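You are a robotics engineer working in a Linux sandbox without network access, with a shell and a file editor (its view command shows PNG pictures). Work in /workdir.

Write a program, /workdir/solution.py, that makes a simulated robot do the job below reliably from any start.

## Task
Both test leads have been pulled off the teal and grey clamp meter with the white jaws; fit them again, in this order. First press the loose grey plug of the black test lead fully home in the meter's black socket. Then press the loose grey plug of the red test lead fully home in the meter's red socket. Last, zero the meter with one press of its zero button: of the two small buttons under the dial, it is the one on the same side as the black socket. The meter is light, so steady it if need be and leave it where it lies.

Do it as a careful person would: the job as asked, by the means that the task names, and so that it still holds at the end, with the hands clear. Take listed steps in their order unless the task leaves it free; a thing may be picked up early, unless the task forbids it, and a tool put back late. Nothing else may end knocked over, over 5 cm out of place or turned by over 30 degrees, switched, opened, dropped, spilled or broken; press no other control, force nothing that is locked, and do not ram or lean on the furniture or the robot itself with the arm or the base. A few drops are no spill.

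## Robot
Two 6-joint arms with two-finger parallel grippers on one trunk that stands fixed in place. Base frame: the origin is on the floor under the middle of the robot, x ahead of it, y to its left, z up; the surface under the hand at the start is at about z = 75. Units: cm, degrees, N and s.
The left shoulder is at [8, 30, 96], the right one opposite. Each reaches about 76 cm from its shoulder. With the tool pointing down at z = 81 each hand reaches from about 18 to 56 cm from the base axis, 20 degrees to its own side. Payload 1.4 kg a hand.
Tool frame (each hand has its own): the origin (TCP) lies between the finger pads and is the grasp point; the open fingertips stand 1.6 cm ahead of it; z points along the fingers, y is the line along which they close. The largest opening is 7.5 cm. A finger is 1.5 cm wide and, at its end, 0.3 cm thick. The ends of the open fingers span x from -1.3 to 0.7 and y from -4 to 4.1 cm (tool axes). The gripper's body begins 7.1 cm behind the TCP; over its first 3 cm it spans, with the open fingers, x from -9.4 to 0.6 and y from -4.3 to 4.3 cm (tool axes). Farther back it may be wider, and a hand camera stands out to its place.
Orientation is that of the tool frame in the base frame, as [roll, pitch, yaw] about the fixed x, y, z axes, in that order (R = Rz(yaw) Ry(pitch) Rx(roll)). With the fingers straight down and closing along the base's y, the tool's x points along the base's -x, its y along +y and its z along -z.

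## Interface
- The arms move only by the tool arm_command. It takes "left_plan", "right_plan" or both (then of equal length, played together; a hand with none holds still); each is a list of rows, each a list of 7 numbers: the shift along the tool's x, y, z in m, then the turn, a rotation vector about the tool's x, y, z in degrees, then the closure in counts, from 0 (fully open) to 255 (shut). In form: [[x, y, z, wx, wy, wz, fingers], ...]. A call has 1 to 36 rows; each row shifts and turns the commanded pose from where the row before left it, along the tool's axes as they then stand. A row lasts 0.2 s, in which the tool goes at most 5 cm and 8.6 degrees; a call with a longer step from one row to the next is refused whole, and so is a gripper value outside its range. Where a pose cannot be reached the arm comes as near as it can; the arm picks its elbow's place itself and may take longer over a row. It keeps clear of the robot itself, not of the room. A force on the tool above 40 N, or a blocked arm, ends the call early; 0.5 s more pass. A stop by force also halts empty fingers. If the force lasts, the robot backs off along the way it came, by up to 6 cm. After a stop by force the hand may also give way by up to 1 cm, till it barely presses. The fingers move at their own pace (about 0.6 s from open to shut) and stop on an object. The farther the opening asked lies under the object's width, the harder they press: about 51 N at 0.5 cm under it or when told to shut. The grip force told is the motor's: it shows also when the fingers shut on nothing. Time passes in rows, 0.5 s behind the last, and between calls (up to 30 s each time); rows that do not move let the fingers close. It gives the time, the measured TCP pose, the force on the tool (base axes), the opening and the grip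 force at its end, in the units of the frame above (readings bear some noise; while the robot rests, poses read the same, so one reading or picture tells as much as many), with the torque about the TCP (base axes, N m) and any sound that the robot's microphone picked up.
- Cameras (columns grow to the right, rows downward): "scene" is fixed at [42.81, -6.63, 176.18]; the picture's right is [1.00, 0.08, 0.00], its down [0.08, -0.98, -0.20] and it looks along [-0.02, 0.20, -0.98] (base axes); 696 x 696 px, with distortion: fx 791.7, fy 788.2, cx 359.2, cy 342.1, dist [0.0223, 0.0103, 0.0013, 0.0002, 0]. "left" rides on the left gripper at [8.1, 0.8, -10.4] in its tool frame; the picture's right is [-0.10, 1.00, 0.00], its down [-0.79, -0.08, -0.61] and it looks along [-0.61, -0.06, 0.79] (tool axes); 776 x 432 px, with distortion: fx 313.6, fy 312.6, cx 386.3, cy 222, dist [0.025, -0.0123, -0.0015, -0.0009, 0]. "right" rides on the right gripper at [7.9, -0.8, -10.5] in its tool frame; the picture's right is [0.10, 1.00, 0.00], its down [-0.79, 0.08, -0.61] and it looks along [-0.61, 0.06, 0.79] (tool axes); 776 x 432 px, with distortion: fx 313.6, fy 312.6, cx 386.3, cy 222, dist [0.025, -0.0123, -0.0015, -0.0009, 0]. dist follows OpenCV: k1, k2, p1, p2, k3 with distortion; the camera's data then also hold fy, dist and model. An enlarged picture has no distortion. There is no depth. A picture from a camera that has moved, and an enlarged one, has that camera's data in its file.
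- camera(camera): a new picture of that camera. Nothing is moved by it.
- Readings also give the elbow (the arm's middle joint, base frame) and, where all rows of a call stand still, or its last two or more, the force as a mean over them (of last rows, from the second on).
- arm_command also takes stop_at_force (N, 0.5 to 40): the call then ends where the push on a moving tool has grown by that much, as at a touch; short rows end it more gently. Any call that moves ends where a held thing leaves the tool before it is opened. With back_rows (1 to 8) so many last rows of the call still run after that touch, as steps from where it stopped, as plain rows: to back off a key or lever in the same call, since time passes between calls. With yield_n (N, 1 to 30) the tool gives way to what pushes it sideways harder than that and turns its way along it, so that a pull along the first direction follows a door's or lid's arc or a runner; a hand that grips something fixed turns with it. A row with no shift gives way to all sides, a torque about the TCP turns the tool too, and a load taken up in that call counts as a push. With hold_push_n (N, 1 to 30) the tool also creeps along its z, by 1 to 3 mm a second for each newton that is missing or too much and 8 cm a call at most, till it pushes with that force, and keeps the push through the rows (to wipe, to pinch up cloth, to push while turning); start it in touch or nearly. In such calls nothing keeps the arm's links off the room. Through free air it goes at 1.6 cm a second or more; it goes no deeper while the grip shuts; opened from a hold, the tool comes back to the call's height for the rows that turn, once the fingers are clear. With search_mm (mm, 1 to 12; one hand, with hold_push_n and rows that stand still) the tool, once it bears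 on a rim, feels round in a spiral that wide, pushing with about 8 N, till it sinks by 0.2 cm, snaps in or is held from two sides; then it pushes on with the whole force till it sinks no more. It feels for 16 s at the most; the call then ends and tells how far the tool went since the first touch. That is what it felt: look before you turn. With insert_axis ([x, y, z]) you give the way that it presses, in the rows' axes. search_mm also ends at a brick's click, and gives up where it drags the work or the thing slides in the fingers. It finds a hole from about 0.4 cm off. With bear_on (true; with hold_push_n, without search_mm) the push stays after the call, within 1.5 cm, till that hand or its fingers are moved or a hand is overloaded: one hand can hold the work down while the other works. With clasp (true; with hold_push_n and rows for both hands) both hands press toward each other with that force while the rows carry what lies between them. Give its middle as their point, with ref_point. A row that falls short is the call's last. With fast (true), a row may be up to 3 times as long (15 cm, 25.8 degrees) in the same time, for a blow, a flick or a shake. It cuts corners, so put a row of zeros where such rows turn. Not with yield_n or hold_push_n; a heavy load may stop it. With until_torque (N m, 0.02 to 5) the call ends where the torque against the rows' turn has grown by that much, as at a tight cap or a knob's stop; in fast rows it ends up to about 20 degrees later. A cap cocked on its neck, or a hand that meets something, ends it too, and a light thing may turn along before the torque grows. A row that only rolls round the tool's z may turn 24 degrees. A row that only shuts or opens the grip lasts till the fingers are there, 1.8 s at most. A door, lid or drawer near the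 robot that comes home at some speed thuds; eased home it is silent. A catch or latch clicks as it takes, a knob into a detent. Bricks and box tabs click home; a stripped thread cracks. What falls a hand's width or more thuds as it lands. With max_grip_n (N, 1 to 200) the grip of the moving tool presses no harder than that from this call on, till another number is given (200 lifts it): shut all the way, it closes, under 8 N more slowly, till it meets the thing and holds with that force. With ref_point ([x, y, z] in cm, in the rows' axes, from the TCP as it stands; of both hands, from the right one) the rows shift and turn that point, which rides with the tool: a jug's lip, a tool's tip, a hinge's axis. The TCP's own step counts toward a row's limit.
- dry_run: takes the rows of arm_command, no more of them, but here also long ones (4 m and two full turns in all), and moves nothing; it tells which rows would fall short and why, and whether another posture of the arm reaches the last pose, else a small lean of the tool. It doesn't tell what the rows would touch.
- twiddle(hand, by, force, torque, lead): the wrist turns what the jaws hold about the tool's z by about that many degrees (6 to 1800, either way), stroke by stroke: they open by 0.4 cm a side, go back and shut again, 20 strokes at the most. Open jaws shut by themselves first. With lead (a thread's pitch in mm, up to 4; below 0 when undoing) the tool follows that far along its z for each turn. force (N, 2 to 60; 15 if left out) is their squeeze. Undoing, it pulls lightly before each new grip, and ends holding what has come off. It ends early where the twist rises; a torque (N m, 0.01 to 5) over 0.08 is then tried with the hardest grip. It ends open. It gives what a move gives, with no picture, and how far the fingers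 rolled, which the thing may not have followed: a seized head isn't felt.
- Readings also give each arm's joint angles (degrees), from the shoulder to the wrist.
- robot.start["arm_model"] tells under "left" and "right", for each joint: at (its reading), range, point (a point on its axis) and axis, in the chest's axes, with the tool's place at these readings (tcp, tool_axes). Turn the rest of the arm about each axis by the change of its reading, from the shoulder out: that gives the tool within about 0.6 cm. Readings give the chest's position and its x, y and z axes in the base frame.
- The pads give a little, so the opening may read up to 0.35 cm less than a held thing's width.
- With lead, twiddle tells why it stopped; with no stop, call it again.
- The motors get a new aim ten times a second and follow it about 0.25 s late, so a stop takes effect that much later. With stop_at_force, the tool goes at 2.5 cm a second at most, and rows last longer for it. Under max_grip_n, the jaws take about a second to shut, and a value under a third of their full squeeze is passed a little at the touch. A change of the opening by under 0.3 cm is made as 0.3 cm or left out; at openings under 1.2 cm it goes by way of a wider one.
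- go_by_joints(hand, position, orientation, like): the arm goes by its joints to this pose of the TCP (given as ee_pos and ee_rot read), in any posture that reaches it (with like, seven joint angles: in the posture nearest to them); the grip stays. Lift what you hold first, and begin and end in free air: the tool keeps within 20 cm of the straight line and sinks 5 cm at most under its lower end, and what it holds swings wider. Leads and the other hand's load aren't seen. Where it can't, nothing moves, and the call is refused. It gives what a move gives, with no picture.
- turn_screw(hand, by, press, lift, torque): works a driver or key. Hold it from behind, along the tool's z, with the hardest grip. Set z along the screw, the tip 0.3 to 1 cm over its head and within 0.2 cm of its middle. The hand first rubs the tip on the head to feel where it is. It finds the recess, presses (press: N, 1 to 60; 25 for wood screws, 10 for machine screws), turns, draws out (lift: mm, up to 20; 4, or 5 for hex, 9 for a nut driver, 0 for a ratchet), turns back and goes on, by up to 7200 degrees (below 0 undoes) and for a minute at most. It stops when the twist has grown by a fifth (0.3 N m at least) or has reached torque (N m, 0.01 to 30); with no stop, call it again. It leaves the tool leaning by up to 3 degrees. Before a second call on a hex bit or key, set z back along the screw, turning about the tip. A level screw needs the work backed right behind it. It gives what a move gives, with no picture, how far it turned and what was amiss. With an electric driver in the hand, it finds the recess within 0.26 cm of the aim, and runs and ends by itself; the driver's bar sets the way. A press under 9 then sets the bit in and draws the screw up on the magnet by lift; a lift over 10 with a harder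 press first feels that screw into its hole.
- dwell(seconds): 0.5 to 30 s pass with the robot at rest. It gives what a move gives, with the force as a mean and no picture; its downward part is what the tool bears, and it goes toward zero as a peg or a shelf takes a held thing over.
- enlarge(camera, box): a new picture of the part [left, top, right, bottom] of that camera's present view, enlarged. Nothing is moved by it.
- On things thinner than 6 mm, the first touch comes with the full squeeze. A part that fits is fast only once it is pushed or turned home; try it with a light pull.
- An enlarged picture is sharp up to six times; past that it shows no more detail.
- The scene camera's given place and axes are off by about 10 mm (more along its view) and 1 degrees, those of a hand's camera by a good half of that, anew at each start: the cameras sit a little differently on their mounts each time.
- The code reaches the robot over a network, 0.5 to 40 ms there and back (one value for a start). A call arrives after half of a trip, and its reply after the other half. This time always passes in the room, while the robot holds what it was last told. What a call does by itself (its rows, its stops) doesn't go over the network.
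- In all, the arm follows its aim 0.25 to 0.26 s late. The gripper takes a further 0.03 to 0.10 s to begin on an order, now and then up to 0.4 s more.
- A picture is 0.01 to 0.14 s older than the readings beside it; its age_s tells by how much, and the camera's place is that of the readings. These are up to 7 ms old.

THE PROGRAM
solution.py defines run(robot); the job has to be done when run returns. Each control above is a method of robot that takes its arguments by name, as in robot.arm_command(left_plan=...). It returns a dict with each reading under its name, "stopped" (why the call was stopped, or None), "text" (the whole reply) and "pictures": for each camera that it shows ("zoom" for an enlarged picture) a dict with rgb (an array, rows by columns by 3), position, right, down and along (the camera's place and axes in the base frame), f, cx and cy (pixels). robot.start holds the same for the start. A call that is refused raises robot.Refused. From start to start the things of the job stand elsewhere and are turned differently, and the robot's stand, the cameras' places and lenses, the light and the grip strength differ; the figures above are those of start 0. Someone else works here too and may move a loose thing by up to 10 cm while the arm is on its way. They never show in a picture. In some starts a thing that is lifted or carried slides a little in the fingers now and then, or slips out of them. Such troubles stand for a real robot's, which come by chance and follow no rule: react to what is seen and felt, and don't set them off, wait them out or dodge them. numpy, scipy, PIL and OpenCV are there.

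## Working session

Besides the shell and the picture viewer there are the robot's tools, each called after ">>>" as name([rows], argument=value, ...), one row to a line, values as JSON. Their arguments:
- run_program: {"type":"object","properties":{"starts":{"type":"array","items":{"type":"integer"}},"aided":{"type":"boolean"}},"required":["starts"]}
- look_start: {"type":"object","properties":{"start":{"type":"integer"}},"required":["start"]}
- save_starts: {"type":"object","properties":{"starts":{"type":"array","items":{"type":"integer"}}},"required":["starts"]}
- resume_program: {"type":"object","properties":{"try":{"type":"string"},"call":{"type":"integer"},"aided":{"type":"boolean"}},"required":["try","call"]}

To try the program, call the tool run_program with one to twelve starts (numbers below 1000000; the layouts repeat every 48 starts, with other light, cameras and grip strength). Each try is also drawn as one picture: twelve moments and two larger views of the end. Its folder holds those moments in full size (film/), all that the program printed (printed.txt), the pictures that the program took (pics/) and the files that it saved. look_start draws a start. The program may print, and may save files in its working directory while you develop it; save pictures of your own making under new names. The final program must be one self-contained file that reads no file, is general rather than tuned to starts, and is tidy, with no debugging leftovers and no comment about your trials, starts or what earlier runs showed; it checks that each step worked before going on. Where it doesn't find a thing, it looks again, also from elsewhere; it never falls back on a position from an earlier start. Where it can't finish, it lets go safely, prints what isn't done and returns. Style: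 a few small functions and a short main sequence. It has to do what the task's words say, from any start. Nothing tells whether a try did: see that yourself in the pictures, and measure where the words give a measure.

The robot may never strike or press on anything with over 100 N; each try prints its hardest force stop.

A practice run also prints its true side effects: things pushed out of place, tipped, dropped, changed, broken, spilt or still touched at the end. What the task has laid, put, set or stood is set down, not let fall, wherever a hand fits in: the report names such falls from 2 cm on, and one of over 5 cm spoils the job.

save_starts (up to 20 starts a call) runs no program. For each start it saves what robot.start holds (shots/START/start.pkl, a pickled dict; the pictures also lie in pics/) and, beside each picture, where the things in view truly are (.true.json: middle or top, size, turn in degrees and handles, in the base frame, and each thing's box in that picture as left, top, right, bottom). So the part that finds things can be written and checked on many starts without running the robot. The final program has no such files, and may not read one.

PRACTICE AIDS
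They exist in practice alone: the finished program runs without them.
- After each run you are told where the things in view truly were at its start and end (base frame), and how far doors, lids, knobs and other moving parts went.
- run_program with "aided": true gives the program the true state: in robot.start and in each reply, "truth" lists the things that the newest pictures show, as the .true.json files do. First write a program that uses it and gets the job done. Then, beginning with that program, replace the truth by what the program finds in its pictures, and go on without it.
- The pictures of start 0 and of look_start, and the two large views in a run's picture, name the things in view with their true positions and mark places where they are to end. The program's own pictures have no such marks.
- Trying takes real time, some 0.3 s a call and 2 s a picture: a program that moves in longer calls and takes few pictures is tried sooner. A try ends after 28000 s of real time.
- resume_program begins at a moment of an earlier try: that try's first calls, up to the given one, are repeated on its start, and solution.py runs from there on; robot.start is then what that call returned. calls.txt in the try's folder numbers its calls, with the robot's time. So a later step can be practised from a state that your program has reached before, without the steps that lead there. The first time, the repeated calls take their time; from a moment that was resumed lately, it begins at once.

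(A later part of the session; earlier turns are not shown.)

```bash
cd /workdir; cat dev/p4_arm.py
```

```text
# ---------------------------------------------------------------- the arms

SHOULDER = {"left": np.array([6.0, 30, 96]), "right": np.array([6.0, -30, 96])}
OTHER = {"left": "right", "right": "left"}
LINKS, HAND, WRIST_BEND = np.array([26.39, 25.22, 7.39]), np.array([4.4, 0, 16.72]), 13.78
LIMITS = np.array([[-120, -80, 0, -84, -80, -113], [120, 100, 150, 84, 80, 113]])
PLAY = np.array([0.7, 1.6, 1.2, 1.6, 1.4, 1.2])
STIFFNESS = np.array([1.4, 1.35, 1.35, 0.135, 0.135, 0.1])
DOWN = np.diag([-1.0, 1, -1])
TIP = np.array([0.69, 0, 1.45])
HOVER = 6.0
TRUNK = [(np.eye(4), (-50, -60, 0), (18, 60, 86.2), 0)] + [(frame(place), -96 * Z, 0 * Z, 8) for place in SHOULDER.values()]


def tool(origin, heading, tilt=0.0, roll=0.0):
    """A pose with the fingers down, leaning by tilt toward heading, that is, away from the hand's camera."""
    return frame(origin, spin(heading, Z) @ spin(tilt, -Y) @ spin(roll, X) @ DOWN)


def heading_of(T):
    return bearing(np.cross(T[..., :3, 1], Z))


def joints_of(side, T):
    """Swing, shoulder, elbow, and the wrist's pitch, yaw and roll for a tool pose; the elbow is 0 if out of reach."""
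    upper, fore, short = LINKS
    wrist = apply(T, -HAND) - SHOULDER[side]
    R = spin(bearing(wrist), -Z) @ T[..., :3, :3]
    pitch, yaw = np.arctan2(R[..., 0, 2], R[..., 2, 2]) % (2 * np.pi), np.arcsin(np.clip(R[..., 1, 2], -1, 1))
    out, up = norm(wrist[..., :2], axis=-1) - 2 - short * np.sin(pitch), wrist[..., 2] - short * np.cos(pitch)
    elbow = np.arccos(np.clip((out ** 2 + up ** 2 - upper ** 2 - fore ** 2) / (2 * upper * fore), -1, 1))
    shoulder = np.arctan2(out, up) - np.arctan2(fore * np.sin(elbow), upper + fore * np.cos(elbow))
    bend, roll = pitch - shoulder - elbow - np.radians(WRIST_BEND), np.arctan2(R[..., 1, 0], R[..., 1, 1])
    return np.stack([bearing(wrist), *np.degrees([shoulder, elbow, bend, yaw, roll])], -1)


def skeleton(side, joints):
    """The elbow and the two joints of the wrist."""
    slopes = np.cumsum(joints[..., 1:4] + WRIST_BEND * Z, -1)
    return apply(frame(SHOULDER[side], spin(joints[..., 0], Z)), np.cumsum(spin(slopes, Y) @ Z * LINKS[:, None], -2) + 2 * X)


def pose_at(side, joints):
    R = spin(joints[..., 0], Z) @ spin(joints[..., 1:4].sum(-1) + WRIST_BEND, Y) @ spin(joints[..., 4], -X) @ spin(joints[..., 5], Z)
    return frame(skeleton(side, joints)[..., 2, :] + R @ HAND, R)


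def levers(side, T, point):
    """How a point of the tool moves for a degree of each joint."""
    joints = joints_of(side, T)
    return 10 * (apply(pose_at(side, joints + 0.1 * np.eye(6)), point) - apply(pose_at(side, joints), point))


def trunk_room(T):
    return clearance(balls(apply(T, [(7.8, 0, -11), (-3.9, 0, -6.4), (-1.6, 0, -1.1)]), (1.5, 5.2, 2.6)), TRUNK)


def leeway(side, T):
    """Degrees to the nearest joint limit, or their like to full stretch and to the trunk; the camera meets the forearm before the wrist's own limit."""
    q = joints_of(side, T)
    stretch = 195 * (0.992 - np.cos(np.radians(q[..., 2] / 2)))
    return np.min([np.minimum(q - LIMITS[0], LIMITS[1] - q).min(-1), stretch, 72 + abs(q[..., 5]) / 4 - q[..., 3], 3 * trunk_room(T) - 3], 0)


def roomy_shift(side, T, shift):
    """This shift of the tool, with as much of a shift aside as the joints ask."""
    asides = block((-1, -0.5, 0, 0.5, 1), (-1, -0.5, 0, 0.5, 1), (0,)) * 0.7 * norm(shift)
    return shift + asides[(leeway(side, shifted(T, shift + asides)).clip(max=8) - norm(asides, axis=1)).argmax()]


def hover(side, T, height=HOVER):
    """Above a tool pose, and back from it as it leans, so that the camera has the place in sight."""
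    return shifted(T, roomy_shift(side, T, height * Z - 4 * T[:3, 2] * [1, 1, 0]))


def between(A, B, share):
    step = turn_of(A[:3, :3].T @ B[:3, :3])
    return frame(A[:3, 3] + np.multiply.outer(share, B[:3, 3] - A[:3, 3]), A[:3, :3] @ spin(share, step))


def steps(A, B, length, rotation=6.0):
    count = max(norm(B[:3, 3] - A[:3, 3]) / length, degrees_between(A, B) / rotation, 1e-6)
    return list(between(A, B, np.linspace(0, 1, int(np.ceil(count)) + 1)[1:]))


def paced(path, length, rotation):
    """Poses along a path, evenly spaced by at most length and rotation, with a gentle start and end."""
    sizes = np.maximum(norm(np.diff(path[:, :3, 3], axis=0), axis=1) / length, degrees_between(path[1:], path[:-1]) / rotation) + 1e-6
    ends = np.cumsum([0, *sizes])
    paces = np.cumsum([0.4] + [1] * int(ends[-1]) + [0.5, 0.2])
    places = np.interp(paces * ends[-1] / paces[-1], ends, np.arange(len(ends))).clip(0, len(sizes) - 1e-9)
    return [between(path[int(place)], path[int(place) + 1], place % 1) for place in places]


def route(side, A, B):
    """The way from one pose to another by the joints, clear of the trunk and never lower than the straight way."""
    start, end = joints_of(side, np.array([A, B]))
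    shares = np.linspace(0, 1, int(abs(end - start).max() / 2) + 3)[1:-1]
    path = pose_at(side, start + shares[:, None] * (end - start))
    path[:, 2, 3] = np.maximum(path[:, 2, 3], A[2, 3] + shares * (B[2, 3] - A[2, 3]))
    path[:, 0, 3] += np.maximum(0, min(2.5, trunk_room(A), trunk_room(B)) - trunk_room(path))
    return np.array([A, *path, B])


class Arm(Camera):
    """One arm with its camera: `aim` is the commanded pose, `pose` the one that is read, `held` that of a plug in the fingers,
    and `drift` and `lean` how things lie for this arm, compared with what the scene camera shows."""

    def __init__(self, link, side):
        super().__init__(link, side)
        self.side, self.outward, self.opening = side, np.sign(SHOULDER[side][1]), 7.5
        self.mount, self.calibrated, self.senses, self.drift, self.lean = np.eye(4), False, np.ones(6), np.zeros(3), np.eye(3)
        self.way = self.colour = self.held = self.taken = self.awaited = None
        self.aim = self.tool_pose(link.start)
        self.lens = inv(self.aim) @ self.told
        self.read(link.start)

    def tool_pose(self, reply):
        return frame(reply[self.side + "_ee_pos"], Rotation.from_euler("xyz", reply[self.side + "_ee_rot"], degrees=True).as_matrix())

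    def read(self, reply):
        self.reply, self.pose, self.gap = reply, self.tool_pose(reply), reply[self.side + "_finger_gap"]
        self.told, self.fix = self.pose @ self.lens, self.pose @ self.mount @ inv(self.pose)
        self.hidden = [apply(self.pose, part) for part in finger_parts(self.gap).values()]

    def plan(self, poses):
        path, closure = np.array([self.aim, *poses]), int(np.clip(round(255 * (1 - self.opening / 7.5)), 0, 255))
        return {self.side + "_plan": [[*map(float, step[:3, 3] / 100), *map(float, turn_of(step[:3, :3])), closure] for step in inv(path[:-1]) @ path[1:]]}

    def play(self, poses, **options):
        """Run through poses, one row each."""
        need(not self.awaited or self.awaited not in self.link.sounds, "the awaited sound has come")
        for first in range(0, len(poses), 36):
            self.read(self.link.call("arm_command", **self.plan(poses[first:first + 36]), **options))
            stopped, short = self.reply["stopped"], "short by" in self.reply["text"]
            self.aim = self.pose if stopped or short else poses[first:first + 36][-1]
            need(not stopped, f"the {self.side} arm has {stopped}")
            need(not short or norm((poses[-1] - self.pose)[:3, 3]) < 4 and degrees_between(poses[-1], self.pose) < 12, "a pose is out of reach")

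    def until(self, sound, action):
        """Do something, but move no more once the sound is heard; tells whether it was."""
        self.awaited, self.link.sounds = sound, self.link.sounds.replace(sound, "")
        try:
            action()
        except Trouble:
            if sound not in self.link.sounds:
                raise
        finally:
            self.awaited = None
        return sound in self.link.sounds

    def slide(self, shift, length=1.5):
        self.play(steps(self.aim, shifted(self.aim, shift), length))

    def travel(self, goal, length=4.0):
        self.play(paced(route(self.side, self.aim, goal), length, 2 * length))
        if norm(self.aim[:3, 3] - self.pose[:3, 3]) > 3.5 or degrees_between(self.aim, self.pose) > 9:
            self.aim = self.pose

    def rise(self, shift):
        """Go up by a shift, and by as much more as the hand has been bearing down."""
        self.slide(roomy_shift(self.side, self.aim, shift) + max(0, self.pose[2, 3] - self.aim[2, 3] - 0.5) * Z)

    def settle(self, goal, way):
        """Come to rest at goal with every joint's friction taken up as for going on along way."""
        aim = self.aim @ inv(self.pose) @ goal
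        joints, further = joints_of(self.side, np.array([aim, shifted(aim, way)]))
        rates = further - joints + [0.15, 0.06, 0.15, -0.06, 0, 0.5]
        self.way, self.senses = way, np.sign(rates - 0.3 * np.sign(rates[0]) * np.eye(6)[4])
        before = pose_at(self.side, joints - self.senses * PLAY)
        above = shifted(before, min(0, (self.aim - before)[:3, 3] @ way + 1) * way)
        self.play(steps(self.aim, above, 1.5) + steps(above, before, 1.5) + [before, *between(before, aim, np.array([0.4, 0.7, 0.9, 1, 1]))])

    def nudge(self, shift, length=0.5):
        """Shift the fingertips after settling, without turning any joint back."""
        joints = joints_of(self.side, self.aim)
        trials = pose_at(self.side, joints + np.diag(self.senses))
        effects = np.hstack([apply(trials, TIP) - apply(self.aim, TIP), 0.035 * turn_of(trials[:, :3, :3] @ self.aim[:3, :3].T)])
        goal = pose_at(self.side, joints + self.senses * nnls(effects.T, np.append(shift, np.zeros(3)))[0])
        self.play(steps(self.aim, goal, length) + [goal])

    def grip(self, opening):
        self.opening = opening
        self.play([self.aim] * 3)

    def release(self):
        """Open a little, and back off the way the hand came."""
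        self.colour = self.held = None
        if self.opening == 0 and self.gap > 0.2:
            self.grip(min(7.5, 1.2 * self.gap + 0.6))
        if self.way is not None:
            way, self.way, start = self.way, None, self.pose
            self.slide(-(HOVER - 1) * way, 1.0)
            for _ in range(2):
                gone = (start - self.pose)[:3, 3] @ way
                if gone < HOVER - 1:
                    self.rise((gone - HOVER) * way)

    def withdraw(self, pose):
        """Open wide and go back over an earlier pose, which sheds a lead that has wound round a finger since."""
        self.grip(7.5)
        self.travel(shifted(pose, roomy_shift(self.side, pose, 3 * Z)))

    def press(self, point, force):
        """Bear straight down with a point of the tool, winding each joint up by as much as it gives under that force; then ease off."""
        aim, joints = joints_of(self.side, np.array([self.aim, self.pose]))
        wound = joints - force * levers(self.side, self.pose, point)[:, 2] / np.radians(100) / STIFFNESS
        self.play(list(pose_at(self.side, np.vstack([np.linspace(aim, wound, 20)[1:], [wound] * 3, np.linspace(wound, joints, 12)[1:]]))))

    def advance(self, spot, beyond):
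        """Bring the fingertips on to a spot, aiming somewhat beyond it."""
        for _ in range(2):
            miss = spot - apply(self.pose, TIP)
            if miss @ self.way > 0.2:
                self.nudge(miss + beyond * self.way, 0.3)

    def tap(self, spot):
        """Bring the fingertips near a spot in small steps, then lower them in tiny ones by the shoulder alone, so that they do not skid."""
        for _ in range(8):
            miss = spot - apply(self.pose, TIP)
            if miss @ self.way > 0.5:
                self.nudge(miss - max(miss @ self.way - 0.3, 0.38) * self.way)
        for _ in range(36):
            self.play([self.dipped(self.aim, 0.1)])

    def flinch(self):
        """Snatch the fingertips up by the shoulder alone, so that they do not scrape."""
        self.play(steps(self.aim, self.dipped(self.pose, -7), 14, 25), fast=True)

    def dipped(self, pose, degrees):
        return pose_at(self.side, joints_of(self.side, pose) + degrees * np.eye(6)[1])

    def calibrate(self):
        """Find how the camera sits on its mount from the fingertips it shows, over a few backgrounds if need be."""
        self.opening, fits = 2.6, []
        for x, y, heading in ((33, 20, -30), (30, 12, -50), (38, 10, -30), (28, 26, 0)):
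            if all(share < 0.85 for share, _ in fits):
                self.travel(tool((x, y * self.outward, 91), heading * self.outward, 5))
                self.fix, self.hidden = np.eye(4), []
                view = self.look(apply(self.pose, block((-1, 0.7), (-1.3, 1.3), (-0.5, 1.45))), 1.8)
                starts = self.pose @ frame(np.array([0 * X, 0.8 * X, -0.8 * X, 0.6 * Y, -0.6 * Y]))
                pose, share, _ = best_fit(view, finger_model(self.gap), starts, (1.0, 0.8, 0.5, 0.3, 0.2, 0.1, 0.05),
                                          slack=(1, 1, 1, 0.3, 0.3, 0.3), prior=self.pose)
                fits.append((share, inv(pose) @ self.pose))
        self.mount, self.calibrated = max(fits, key=lambda pair: pair[0])[1], True
```

```bash
cd /workdir; cat dev/p5_plan.py
```

```text
# ---------------------------------------------------------------- room for the hands

HOPELESS = 100.0


def bench_top(height=TABLE):
    return [(np.eye(4), (-100, -200, 0), (200, 200, height), 0)]


def inland(bench, places):
    """How far ahead places have to be shifted to lie well behind the bench's front edge."""
    front = (bench.spots[:, 0] + 0.3 * abs(bench.spots[:, 1] - places[..., None, 1])).min(-1)
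    return np.clip(front + 4 - places[..., 0], 0, 8)


def meter_solids(meter):
    """The case, the jaws, the trigger and the dial."""
    return [(meter, (-1.8, -2.5, -2.6), (13.8, 2.5, -0.5), 0.5), (meter, (14, -1.9, -1.8), (21.4, 1.9, -1.3), 0.5),
            (meter, (8.5, 0, -3), (15, 5, -0.5), 0), (meter, (5, -1.5, 0), (8, 1.5, 0.6), 0)]


def plug_solids(colour, plug, seated=True):
    """The barrel and the tail; the room under the tail of a seated plug cannot be reached from above."""
    height, tail_height, _, length = PLUG_SIZES[colour]
    return [(plug, (0, 0, 0.3), (0, 0, height - 0.4), 0.55), (plug, (0, 0, 0 if seated else tail_height), (length + 2, 0, tail_height), 0.45)]


def underside(colour, plug):
    return apply(plug, PLUGS[colour]["barrel"])[..., 2].min(-1)


def fingers(T, gap):
    """Points on the fingers of a tool at T, as balls."""
    ends = [np.linspace(part[:4], part[4:], 5).reshape(-1, 2, 2, 3) for part in finger_parts(gap).values()]
    return balls(apply(T, np.vstack([np.linspace(end[:, 0], end[:, 1], 6).reshape(-1, 3) for end in ends])))


def hand(T, gap):
    """Balls that fill the rest of the hand: the fingers' carriages, the body, the motor and the camera."""
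    parts = np.vstack([grid((-3.4, -0.8), (-gap / 2 - 0.8, gap / 2 + 0.8), (-4.8,), (1.5,)).T, grid((-7.2, -4.4, -1.6), (-2.3, 2.3), (-9.3,), (2.8,)).T,
                       [(-4.4, 0, -13.5, 4), (3.5, 0, -12, 1.5), (8.4, 0, -11.2, 2.2)]])
    return balls(apply(T, parts[:, :3]), parts[:, 3])


def limb(side, T, gap):
    """Balls that fill the hand and the arm."""
    elbow, bend, wrist = np.moveaxis(skeleton(side, joints_of(side, T)), -2, 0)
    middles = np.stack([wrist, *np.linspace(bend, elbow, 5), *np.linspace(elbow, SHOULDER[side], 4)[1:3]], -2)
    return np.concatenate([hand(T, gap), balls(middles, (6, 6, 4.5, 4.5, 5.5, 6.5, 6, 5))], -2)


def shortfall(have, want):
    """A cost that grows from 0, at what is wanted, to hopeless where nothing is left."""
    return HOPELESS * (have <= 0) + 10 * ramp(have, want, 0) ** 2


def awkwardness(side, poses, gap, solids, room):
    """How near tool poses, and the way down to them, bring the arm to its limits and the hand to solids."""
    cost = shortfall(np.minimum(leeway(side, poses), leeway(side, shifted(poses, HOVER * Z)) + 3), 14)
    ok = cost < HOPELESS
    if ok.any():
        cost[ok] += shortfall(clearance(fingers(poses[ok], gap), solids), room) + shortfall(clearance(hand(poses[ok], gap), solids), 1.2)
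    return cost


def discomfort(poses):
    """A hand that leans far sees the bench poorly."""
    return ((np.degrees(np.arcsin(np.clip(-poses[..., 2, 0], -1, 1))) - 12) / 18) ** 2


def cheapest(costs, *stacks):
    best = np.unravel_index(costs.argmin(), costs.shape)
    return costs[best], *(np.broadcast_to(stack, (*costs.shape, 4, 4))[best] for stack in stacks)


def first_clear(costs, rooms, clear, *stacks):
    """The cheapest choice for two arms that passes the test; those like one that fails, or with no more room, cost more."""
    costs = costs + np.zeros_like(rooms)
    for _ in range(30):
        cost, *choice = cheapest(costs, *stacks)
        if cost >= HOPELESS or clear is None or clear(*choice):
            return cost, *choice
        failed = costs.argmin()
        costs += 3 * (rooms < rooms.flat[failed] + 0.7) + 3 * (norm((stacks[-1] - choice[-1])[..., :3, 3], axis=-1) < 0.01)
    return HOPELESS, *choice


# ---------------------------------------------------------------- leads

class Lead(NamedTuple):
    """In the meter's frame: where a lead stays put and where it heads for, its length up to there if pinned, the turn that straightens it,
    and whether the other lead lies across it near its plug."""
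    anchor: np.ndarray
    course: np.ndarray
    free: float
    ease: float
    crossed: bool


def read_lead(view, colour, plug, meter):
    """A lead counts as pinned if it heads into the meter or goes out of sight at its edge, and does not show on its face."""
    points, shows = trace_lead(view, colour, plug)
    near = np.vstack([apply(plug, (0.7, 0, PLUG_SIZES[colour][1])), points[:9]])
    crossed = (colours(view.sample(view.project(np.linspace(near[:-1], near[1:], 24))))[RIVAL[colour]] > 0.6).any()
    points, plug = apply(inv(meter), points) * [1, 1, 0] - 1.55 * Z, inv(meter) @ plug
    onward = points + (points - points[np.maximum(np.arange(len(points)) - 3, 0)])
    gaps, gaps_onward = (clearance(balls(course[:, None]), meter_solids(np.eye(4))) for course in (points, onward))
    lengths, first = LEAD_STEP * np.arange(len(points)), np.append(gaps[:-1] < 0.5, True).argmax()
    spare, there = lengths - norm(points - SOCKETS[colour], axis=1), slice(first, first + 10)
    lost = gaps_onward[first] < -0.6 or ((shows < 0.25) & (gaps < 0.3))[there].any() or gaps[-1] < 1.3 and first + 4 > len(points)
    pinned = lost and ((shows > 0.5) & (gaps < -0.9))[there].sum() < 4 and spare[first] < 22
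    last = first if pinned else np.append(spare[:-1] > 12, True).argmax()
    chords = np.unwrap([bearing(plug[:3, 0]), *bearing(points[:last + 1] - plug[:3, 3]), bearing(points[last] - SOCKETS[colour])], period=360)
    course = points[last] + 8 * pinned * unit(plug[:3, 3] - points[last]) * [1, 1, 0]
    return Lead(points[last], course, lengths[last] if pinned else np.inf, chords[-1] - chords[0], crossed and not pinned)


def first_lift(plug, lead):
    """Up, no farther than a short, pinned lead allows; toward the lead, or away from it to get out from under the other one."""
    return min(3.2, 0.5 + 0.3 * lead.free) * Z + (-3.2 if lead.crossed else 1.2) * plug[:3, 0] * [1, 1, 0]


def lacking(colour, lead):
    """By how much a pinned lead is too short for its plug to be brought to the socket."""
    return norm((lead.anchor - SOCKETS[colour])[:2]) + 12 - lead.free


def lead_costs(colour, lead, seats):
    """For plugs seated in these ways, how near tail and lead will pass to what has to stay clear."""
    _, tail_height, _, length = PLUG_SIZES[colour]
    tails, share = apply(seats, block(np.linspace(1, length, 5), (0,), (tail_height,))), np.linspace(0, 1, 30)[:, None]
    ends = tails[:, -1:]
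    curves = (1 - share) ** 2 * ends + 2 * share * (1 - share) * (ends + 8 * seats[:, None, :3, 0]) + share ** 2 * lead.course
    trails = np.concatenate([tails, curves], 1)
    keep_clear = [(curves, SOCKETS[colour]), (trails, ZERO)] + [(trails, SOCKETS["red"])] * (colour == "black")
    return 10 * ramp(seats[:, 0, 0], 0.1, 0.9) + sum(1.5 * shortfall(norm((points - place)[..., :2], axis=-1).min(1) + 0.1, 3.2) for points, place in keep_clear)


# ---------------------------------------------------------------- choosing grasps

class Grasp(NamedTuple):
    """The tool's pose in the plug's frame as the fingers begin to shut and once they have, and what follows on the grasp."""
    cost: float
    side: str
    opening: float
    tool: np.ndarray
    shut: np.ndarray
    way: np.ndarray
    sequel: str


SEATS = {colour: frame(place + SEATED * Z, spin(np.arange(0, 360, 6), Z)) for colour, place in SOCKETS.items()}


def barrel_grasps(colour):
    """The tool in the plug's frame, with its pads on both sides of the barrel."""
    flip, tilt = grid((0, 180), range(0, 46, 5))
    poses, lowest = tool((0, 0, 0), flip, tilt), {"black": 0.9, "red": 0.38}[colour] + 0.44 * np.sin(np.radians(tilt))
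    return shifted(poses, lowest[:, None] * Z - apply(poses, (0.25, 0, 1.45)))


def rod_grasps(plug, rod):
    """The tool in the plug's frame, from about above, with its pads on both sides of a round part that lies along the rod's x,
    and how far the fingertips reach past that part's middle."""
    up = (plug @ rod)[2, :3]
    roll, flip, tilt, depth = grid(range(-30, 31, 10), (0, 180), range(-10, 41, 10), (0.25, 0.6))
    poses = tool((0, 0, 0), flip, tilt)
    poses = shifted(poses, (0.4 * abs(np.sin(np.radians(tilt))) - depth)[:, None] * Z - apply(poses, np.outer(0.2 + 0.1 * np.sign(tilt), X)[:, None] + 1.45 * Z)[:, 0])
    return rod @ frame(R=spin(roll - np.degrees(np.arctan2(up[1], up[2])), X)) @ poses, depth


def seat_reach(bench, side, poses):
    meter = bench.meters[side]
    cost = awkwardness(side, meter @ poses, 1.7, bench_top(meter[2, 3] - 3.1) + meter_solids(meter), 0.3)
    return cost + 15 * ramp(leeway(side, meter @ poses), 12, 0) ** 2 + 2 * discomfort(meter @ poses)


def crowding(colour, poses, seats, others):
    """How near the fingers at these poses, and the tails of plugs in these seats, come to other solids."""
    tails = balls(apply(seats, np.outer(range(1, 7), X) + PLUG_SIZES[colour][1] * Z), 0.5)
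    return shortfall(clearance(fingers(poses, 1.4), others) - 0.4, 0.6) + shortfall(clearance(tails, others), 1)


def press_costs(bench, side):
    """The costs and the tool poses, in the meter's frame, of pressing the zero button on a bare meter; best is upright and along its long side."""
    meter, aside = bench.meters[side], (0, 0.45, -0.3)[bench.failures("press") % 3]
    heading, tilt, roll = grid(range(0, 360, 12), range(10, 61, 7), (-24, -12, 0, 12, 24))
    presses = tool(ZERO + aside * Y, heading, tilt, roll) @ frame(-TIP)
    costs = awkwardness(side, meter @ presses, 0, bench_top(meter[2, 3] - 3.1) + meter_solids(meter)[1:], 1.3)
    return costs + (tilt / 16) ** 2 + (roll / 12) ** 2 + 1.5 * presses[:, 1, 1] ** 2, presses


def jostle(presses, colour, seat):
    """How near a hand that presses the button comes to a seated plug."""
    solids = plug_solids(colour, seat)
    return shortfall(clearance(fingers(presses, 0), solids), 1.3) + shortfall(clearance(hand(presses, 0), solids), 1.2)


def hindrance(bench, colour, lead):
    """For each way to turn a plug in its socket, how much harder that makes what is left to do."""
    costs, presses = map(np.concatenate, zip(*(press_costs(bench, side) for side in SHOULDER)))
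    best = np.argsort(costs)[:300]
    costs, presses = costs[best] + sum(jostle(presses[best], *seated) for seated in bench.seated.items()), presses[best]
    total = np.array([(costs + jostle(presses, colour, seat)).min().clip(0, 40) for seat in SEATS[colour]])
    if colour == "black":
        seats, by_flip = SEATS["red"][::2], []
        for tools in np.split(barrel_grasps("red"), 2):
            poses = seats @ tools[:-1, None]
            costs = np.min([seat_reach(bench, side, poses) for side in SHOULDER], 0) + lead_costs("red", lead, seats)
            by_flip.append([np.sort(costs + crowding("red", poses, seats, plug_solids("black", black)), None)[:5].mean() for black in SEATS["black"]])
        total += np.clip(by_flip, 0, 30).mean(0) + np.clip(np.min(by_flip, 0) - 15, 0, 60)
    return total - total.min()


def seat_costs(bench, side, colour, helds, lead, straight=None):
    """The costs of all ways to turn plugs held like this over their socket; straight is the hand's heading for a straight lead."""
    seats = SEATS[colour]
    poses = seats @ inv(helds)[:, None]
    cost = seat_reach(bench, side, poses) + lead_costs(colour, lead, seats) + bench.doubt(colour + " seat", seats)
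    for other, seat in bench.seated.items():
        cost += crowding(colour, poses, seats, plug_solids(other, seat))
    bend = (bearing(lead.course - SOCKETS[colour]) - bearing(seats[:, :3, 0]) + 180) % 360 - 180
    looped = 0 if straight is None else abs(straight[:, None] - heading_of(bench.meter @ poses) - bend) > 180
    return cost + 5 * (bend / 150) ** 2 + 3 * looped + bench.hindrance, seats


def detour_cost(bench, colour, lead):
    """The cost of laying a plug down to seat it from the best of all grasps; it grows each time that this has not been enough."""
    best = min(seat_costs(bench, side, colour, inv(barrel_grasps(colour)), lead)[0].min() for side in SHOULDER)
    return min(best + 38 + 10 * bench.failures(colour + " rest"), 85)


def choose_meeting(bench, giver, colour, held, lead, clear=None):
    """Where to hold up a plug by its tail for the other hand: the cost, the plug's pose, and that hand's grasp."""
    taker, takes, holder = OTHER[giver], barrel_grasps(colour), inv(held)
    sights = balls(np.linspace(apply(takes, (8, 0, -10.4)) + 2.3 * Z, Z, 30, axis=1))
    take_costs = (seat_costs(bench, taker, colour, inv(takes), lead)[0].min(1) + shortfall(apart(hand(takes, 2.2), hand(holder, 0.7)), 1.5)
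                  + 5 * ramp(apart(sights, np.vstack([fingers(holder, 0.7), hand(holder, 0.7)])), 1.0, 0.2)
                  + shortfall(np.minimum(*(apart(fingers(takes, gap), fingers(holder, 1.2)) for gap in (1, 2.2))) - 0.35, 0.8))
    x, y, yaw, roll, pitch = grid((30, 37), (-12, 0, 12), range(0, 360, 15), range(-75, 76, 15), (-30, -15, 0, 15))
    plugs = frame(np.column_stack([x, y, np.full_like(x, TABLE + 14)]), spin(yaw, Z) @ spin(pitch, Y) @ spin(roll, X))
    span = apply(bench.meter, lead.anchor) - plugs[:, :3, 3]
    base = shortfall(leeway(giver, plugs @ holder), 25) + norm(span, axis=1) / 12 + (angle(span, plugs[:, :3, 0]) / 120) ** 2
    base += inland(bench, plugs[:, :3, 3]) / 4 + bench.doubt("meeting", plugs)
    options = []
    for k in np.argsort(take_costs)[:6]:
        cost = base + take_costs[k] + sum(shortfall(leeway(taker, plugs @ frame(height * Z) @ takes[k]), 25) for height in (0, 8)) / 2
        best = np.argsort(cost)[:150]
        limbs = limb(giver, plugs[best] @ holder, 0.7), limb(taker, plugs[best] @ takes[k], 2.2)
        ways_in = limb(taker, shifted(plugs[best] @ frame(8 * Z) @ takes[k], (5 * np.sign(SHOULDER[taker][1]) * Y + Z) * np.arange(3)[:, None, None]), 2.2)
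        room = np.min([apart(limbs[0][:, -8:], limbs[1]), apart(limbs[0], limbs[1][:, -8:]), apart(limbs[0], ways_in).min(0) - 3], 0)
        cost = cost[best] + shortfall(room, 7) + sum(shortfall(clearance(part, bench_top()) - 3, 5) for part in limbs)
        options.append((cost, room, plugs[best], takes[k, None]))
    costs, rooms, plugs, takes = map(np.array, zip(*options))
    return first_clear(costs, rooms, clear, plugs, takes)


def direct_grasps(bench, side, colour, plug, lead, solids):
    """Grasps by the barrel, from which the plug can be seated; the closing pads may set a leaning plug straighter."""
    shuts, pivot = barrel_grasps(colour), 0.4 * PLUG_SIZES[colour][0] * Z
    later = seat_costs(bench, side, colour, inv(shuts), lead, heading_of(plug @ shuts) + lead.ease)[0].min(1)
    for roll in (0, 10, 20, 28):
        righting, opening = frame(pivot, spin(-np.sign(plug[2, 1]) * roll, X)) @ frame(-pivot), 2.6 + roll / 40
        poses = plug @ righting @ shuts
        costs = awkwardness(side, poses, opening, solids + bench_top(underside(colour, plug)), 0.35) + discomfort(poses) / 2 + roll / 4
        for cost, after, shut in zip(costs, later, shuts):
            yield Grasp(cost + min(after, bench.detour), side, opening, righting @ shut, shut, -righting[:3, 2], "seat" if after < bench.detour else "lay down")


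def indirect_grasps(bench, side, colour, plug, lead, solids):
    """Grasps by the tail, for handing the plug over, and across the barrel, for laying it down elsewhere."""
    (height, tail_height, neck, _), detour = PLUG_SIZES[colour], bench.detour + 5
    for rod, opening in (frame((neck + 0.9, 0, tail_height)), 1.9), (frame(0.5 * height * Z, spin(-90, Y)), 2.4):
        tools, depths = rod_grasps(plug, rod)
        costs = awkwardness(side, plug @ tools, opening, solids + bench_top(underside(colour, plug) - 0.2), 0.4) + discomfort(plug @ tools) / 2
        costs += shortfall(clearance(fingers(tools, opening), plug_solids(colour, np.eye(4), seated=False)), 0.35) + 5 * (depths < 0.5)
        for k in np.argsort(costs)[:8]:
            after = 12 + choose_meeting(bench, side, colour, inv(tools[k]), lead)[0] if rod[0, 3] and costs[k] < HOPELESS else np.inf
            way = inv(plug)[:3, :3] @ (tools[k][:3, 1] @ plug[2, :3] * (plug @ tools[k])[:3, 1] - Z)
            yield Grasp(costs[k] + min(after, detour), side, opening, tools[k], tools[k], unit(way), "hand over" if after < detour else "lay down")


def grasps(bench, colour, plugs, lead):
    """The ways to take a plug, best first; plugs tells where it lies for each arm that may take it."""
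    found = []
    for kind in (direct_grasps, indirect_grasps):
        if all(grasp.cost > 18 for grasp in found):
            found += [grasp._replace(cost=grasp.cost + bench.doubt(colour + side, grasp.tool)) for side, plug in plugs.items()
                      for grasp in kind(bench, side, colour, plug, lead, bench.solids(bench.meters[side])) if grasp.cost < HOPELESS]
    return sorted(found, key=lambda grasp: grasp.cost)


def hold_costs(bench, side, near):
    """The costs and the poses, in the meter's frame, of grips across the meter's case or its jaws, best near this place along it."""
    x, flip, tilt = grid((0, 2, 4, 6, 16.8), (0, 180), range(0, 41, 8))
    holds = tool(np.column_stack([x, 0 * x, -1.9 - 0.3 * (x > 15)]), flip, tilt) @ frame(0.4 * X - TIP)
    cost = awkwardness(side, bench.meter @ holds, 7.5, bench_top() + bench.solids(bench.meter), 0.6)
    return cost + abs(x - near) / 3 + discomfort(bench.meter @ holds) + bench.doubt("hold", holds), holds


def choose_pull(bench, side, colour, held, plug, lead, clear=None):
    """For drawing a pinned lead out: the other hand's grip on the meter, this hand's pose meanwhile, and its shift."""
    end, anchor = apply(plug, PLUGS[colour]["lead"][:32].mean(0)), apply(bench.meter, lead.anchor)
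    heading, tilt, roll = grid(heading_of(plug @ inv(held)) + np.arange(-60, 61, 20), range(0, 46, 15), range(-45, 46, 15))
    waits = tool((0, 0, 0), heading, tilt, roll)
    waits = shifted(waits, end - apply(waits @ held @ inv(plug), end))
    wait_costs = awkwardness(side, waits, 1, bench_top() + bench.solids(bench.meter), 1.5) + degrees_between(waits, plug @ inv(held)) / 30
    wait_costs += shortfall(underside(colour, waits @ held) - TABLE + 0.5, 1.5)
    veer, rise = grid(range(-75, 76, 25), (20, 35, 55))
    shifts = anchor + spin(bearing(end - anchor) + veer, Z) @ spin(rise, -Y) @ X * (lead.free + lacking(colour, lead) + 5) - end
    ends = shifted(waits[:, None], shifts)
    pull_costs = wait_costs[:, None] + shortfall(leeway(side, ends), 14) + abs(veer) / 25 + rise / 20 + shortfall(30 - abs(ends[..., 1, 3]), 8)
    costs, holds = hold_costs(bench, OTHER[side], lead.anchor[0])
    best, limbs = np.argsort(costs)[:20], (limb(side, waits[:, None], 1), limb(side, ends, 1))
    helpers = limb(OTHER[side], shifted(bench.meter @ holds[best, None], np.outer((0, HOVER), Z)), 7.5)
    rooms = np.array([np.minimum(apart(limbs[0], np.vstack(helper)), apart(limbs[1], helper[0])) for helper in helpers])
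    return first_clear(costs[best, None, None] + pull_costs + shortfall(rooms + 2, 9), rooms, clear, holds[best, None, None], waits[:, None], frame(shifts))


def choose_puller(bench, colour, plug, lead):
    """The side that should take a plug with a pinned lead, so that the other can steady the meter."""
    def cost(side):
        ways = grasps(bench, colour, {side: shifted(plug, bench.arms[side].drift)}, lead)
        return ways[0].cost + choose_pull(bench, side, colour, inv(ways[0].shut), shifted(plug, first_lift(plug, lead)), lead)[0] if ways else np.inf
    return min(SHOULDER, key=cost)


def choose_haul(bench, side):
    """The cost, the grip on the meter and the meter's new pose, for sliding it all or most of the way back to where it lay."""
    (costs, holds), shares = hold_costs(bench, side, 6), np.array([1, 0.8, 0.5])
    goals = between(level(bench.meter), level(bench.home), shares)[:, None]
    return cheapest(costs + shortfall(leeway(side, shifted(goals @ holds, bench.arms[side].drift)), 14) + 40 * (1 - shares[:, None]), holds, goals)


def choose_rest(bench, arm):
    """The tool's pose for standing its plug on a bare spot, as upright as it can, and handy for a new grasp.
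    Once let go, the plug keeps about a third of its turn, and its tail trails after a shift to the side."""
    here, plug, lead, takes = arm.pose @ arm.held, level(bench.plug), bench.lead, barrel_grasps(arm.colour)
    spots, turns = np.repeat(bench.spots, 7, 0), np.tile(np.arange(-90, 91, 30), len(bench.spots))
    kept = 0.3 * (bearing((inv(plug) @ here)[:3, 0]) + turns) - np.clip(2.2 * apply(inv(plug), spots)[:, 1], -50, 50)
    retakes = frame(spots, spin(kept, Z) @ plug[:3, :3])[:, None] @ takes
    later = np.min([np.maximum(20 - leeway(side, shifted(retakes, other.drift)), 0) + seat_costs(bench, side, arm.colour, inv(takes), lead)[0].min(1)
                    for side, other in bench.arms.items()], (0, 2))
    taut = np.maximum(norm(spots - apply(bench.meter, lead.anchor), axis=1) - lead.free - 2, 0)
    spot_costs = (later + inland(bench, spots)) / 2 + norm(spots - plug[:3, 3], axis=1) / 3 + 5 * taut
    spot_costs += shortfall(leeway(arm.side, frame(spots + arm.drift, spin(turns, Z) @ arm.pose[:3, :3])) + 20, 20) / 5
    best, (tilt, roll) = np.argsort(spot_costs)[:250], grid(range(-15, 46, 10), range(-45, 46, 15))
    poses = tool(spots[best, None] + arm.drift, heading_of(arm.pose) + turns[best, None], tilt, roll)
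    lowest = np.minimum(apply(poses @ arm.held, THE_PLUG[arm.colour].corners)[..., 2].min(-1), apply(poses, TIP)[..., 2] - 0.5)
    poses = shifted(poses, (TABLE + 1.5 - lowest)[..., None] * Z)
    plugs = poses @ arm.held
    cost = (spot_costs[best, None] + angle(plugs[..., :3, 2], Z) / 6 + degrees_between(plugs, here) / 40 + bench.doubt(arm.colour + " rest", poses)).ravel()
    poses = poses.reshape(-1, 4, 4)
    best = np.argsort(cost + shortfall(leeway(arm.side, poses), 14))[:400]
    return cheapest(cost[best] + awkwardness(arm.side, poses[best], 2, bench_top() + bench.solids(bench.meters[arm.side]), 1.5), poses[best])[1]


def choose_press(bench, side):
    """Cost and tool pose, in the meter's frame, of the best way to put the shut fingertips on the zero button."""
    costs, presses = press_costs(bench, side)
    for colour, seat in bench.seated.items():
        costs = costs + jostle(presses, colour, seat)
    return cheapest(costs + bench.doubt("press", presses), presses)
```

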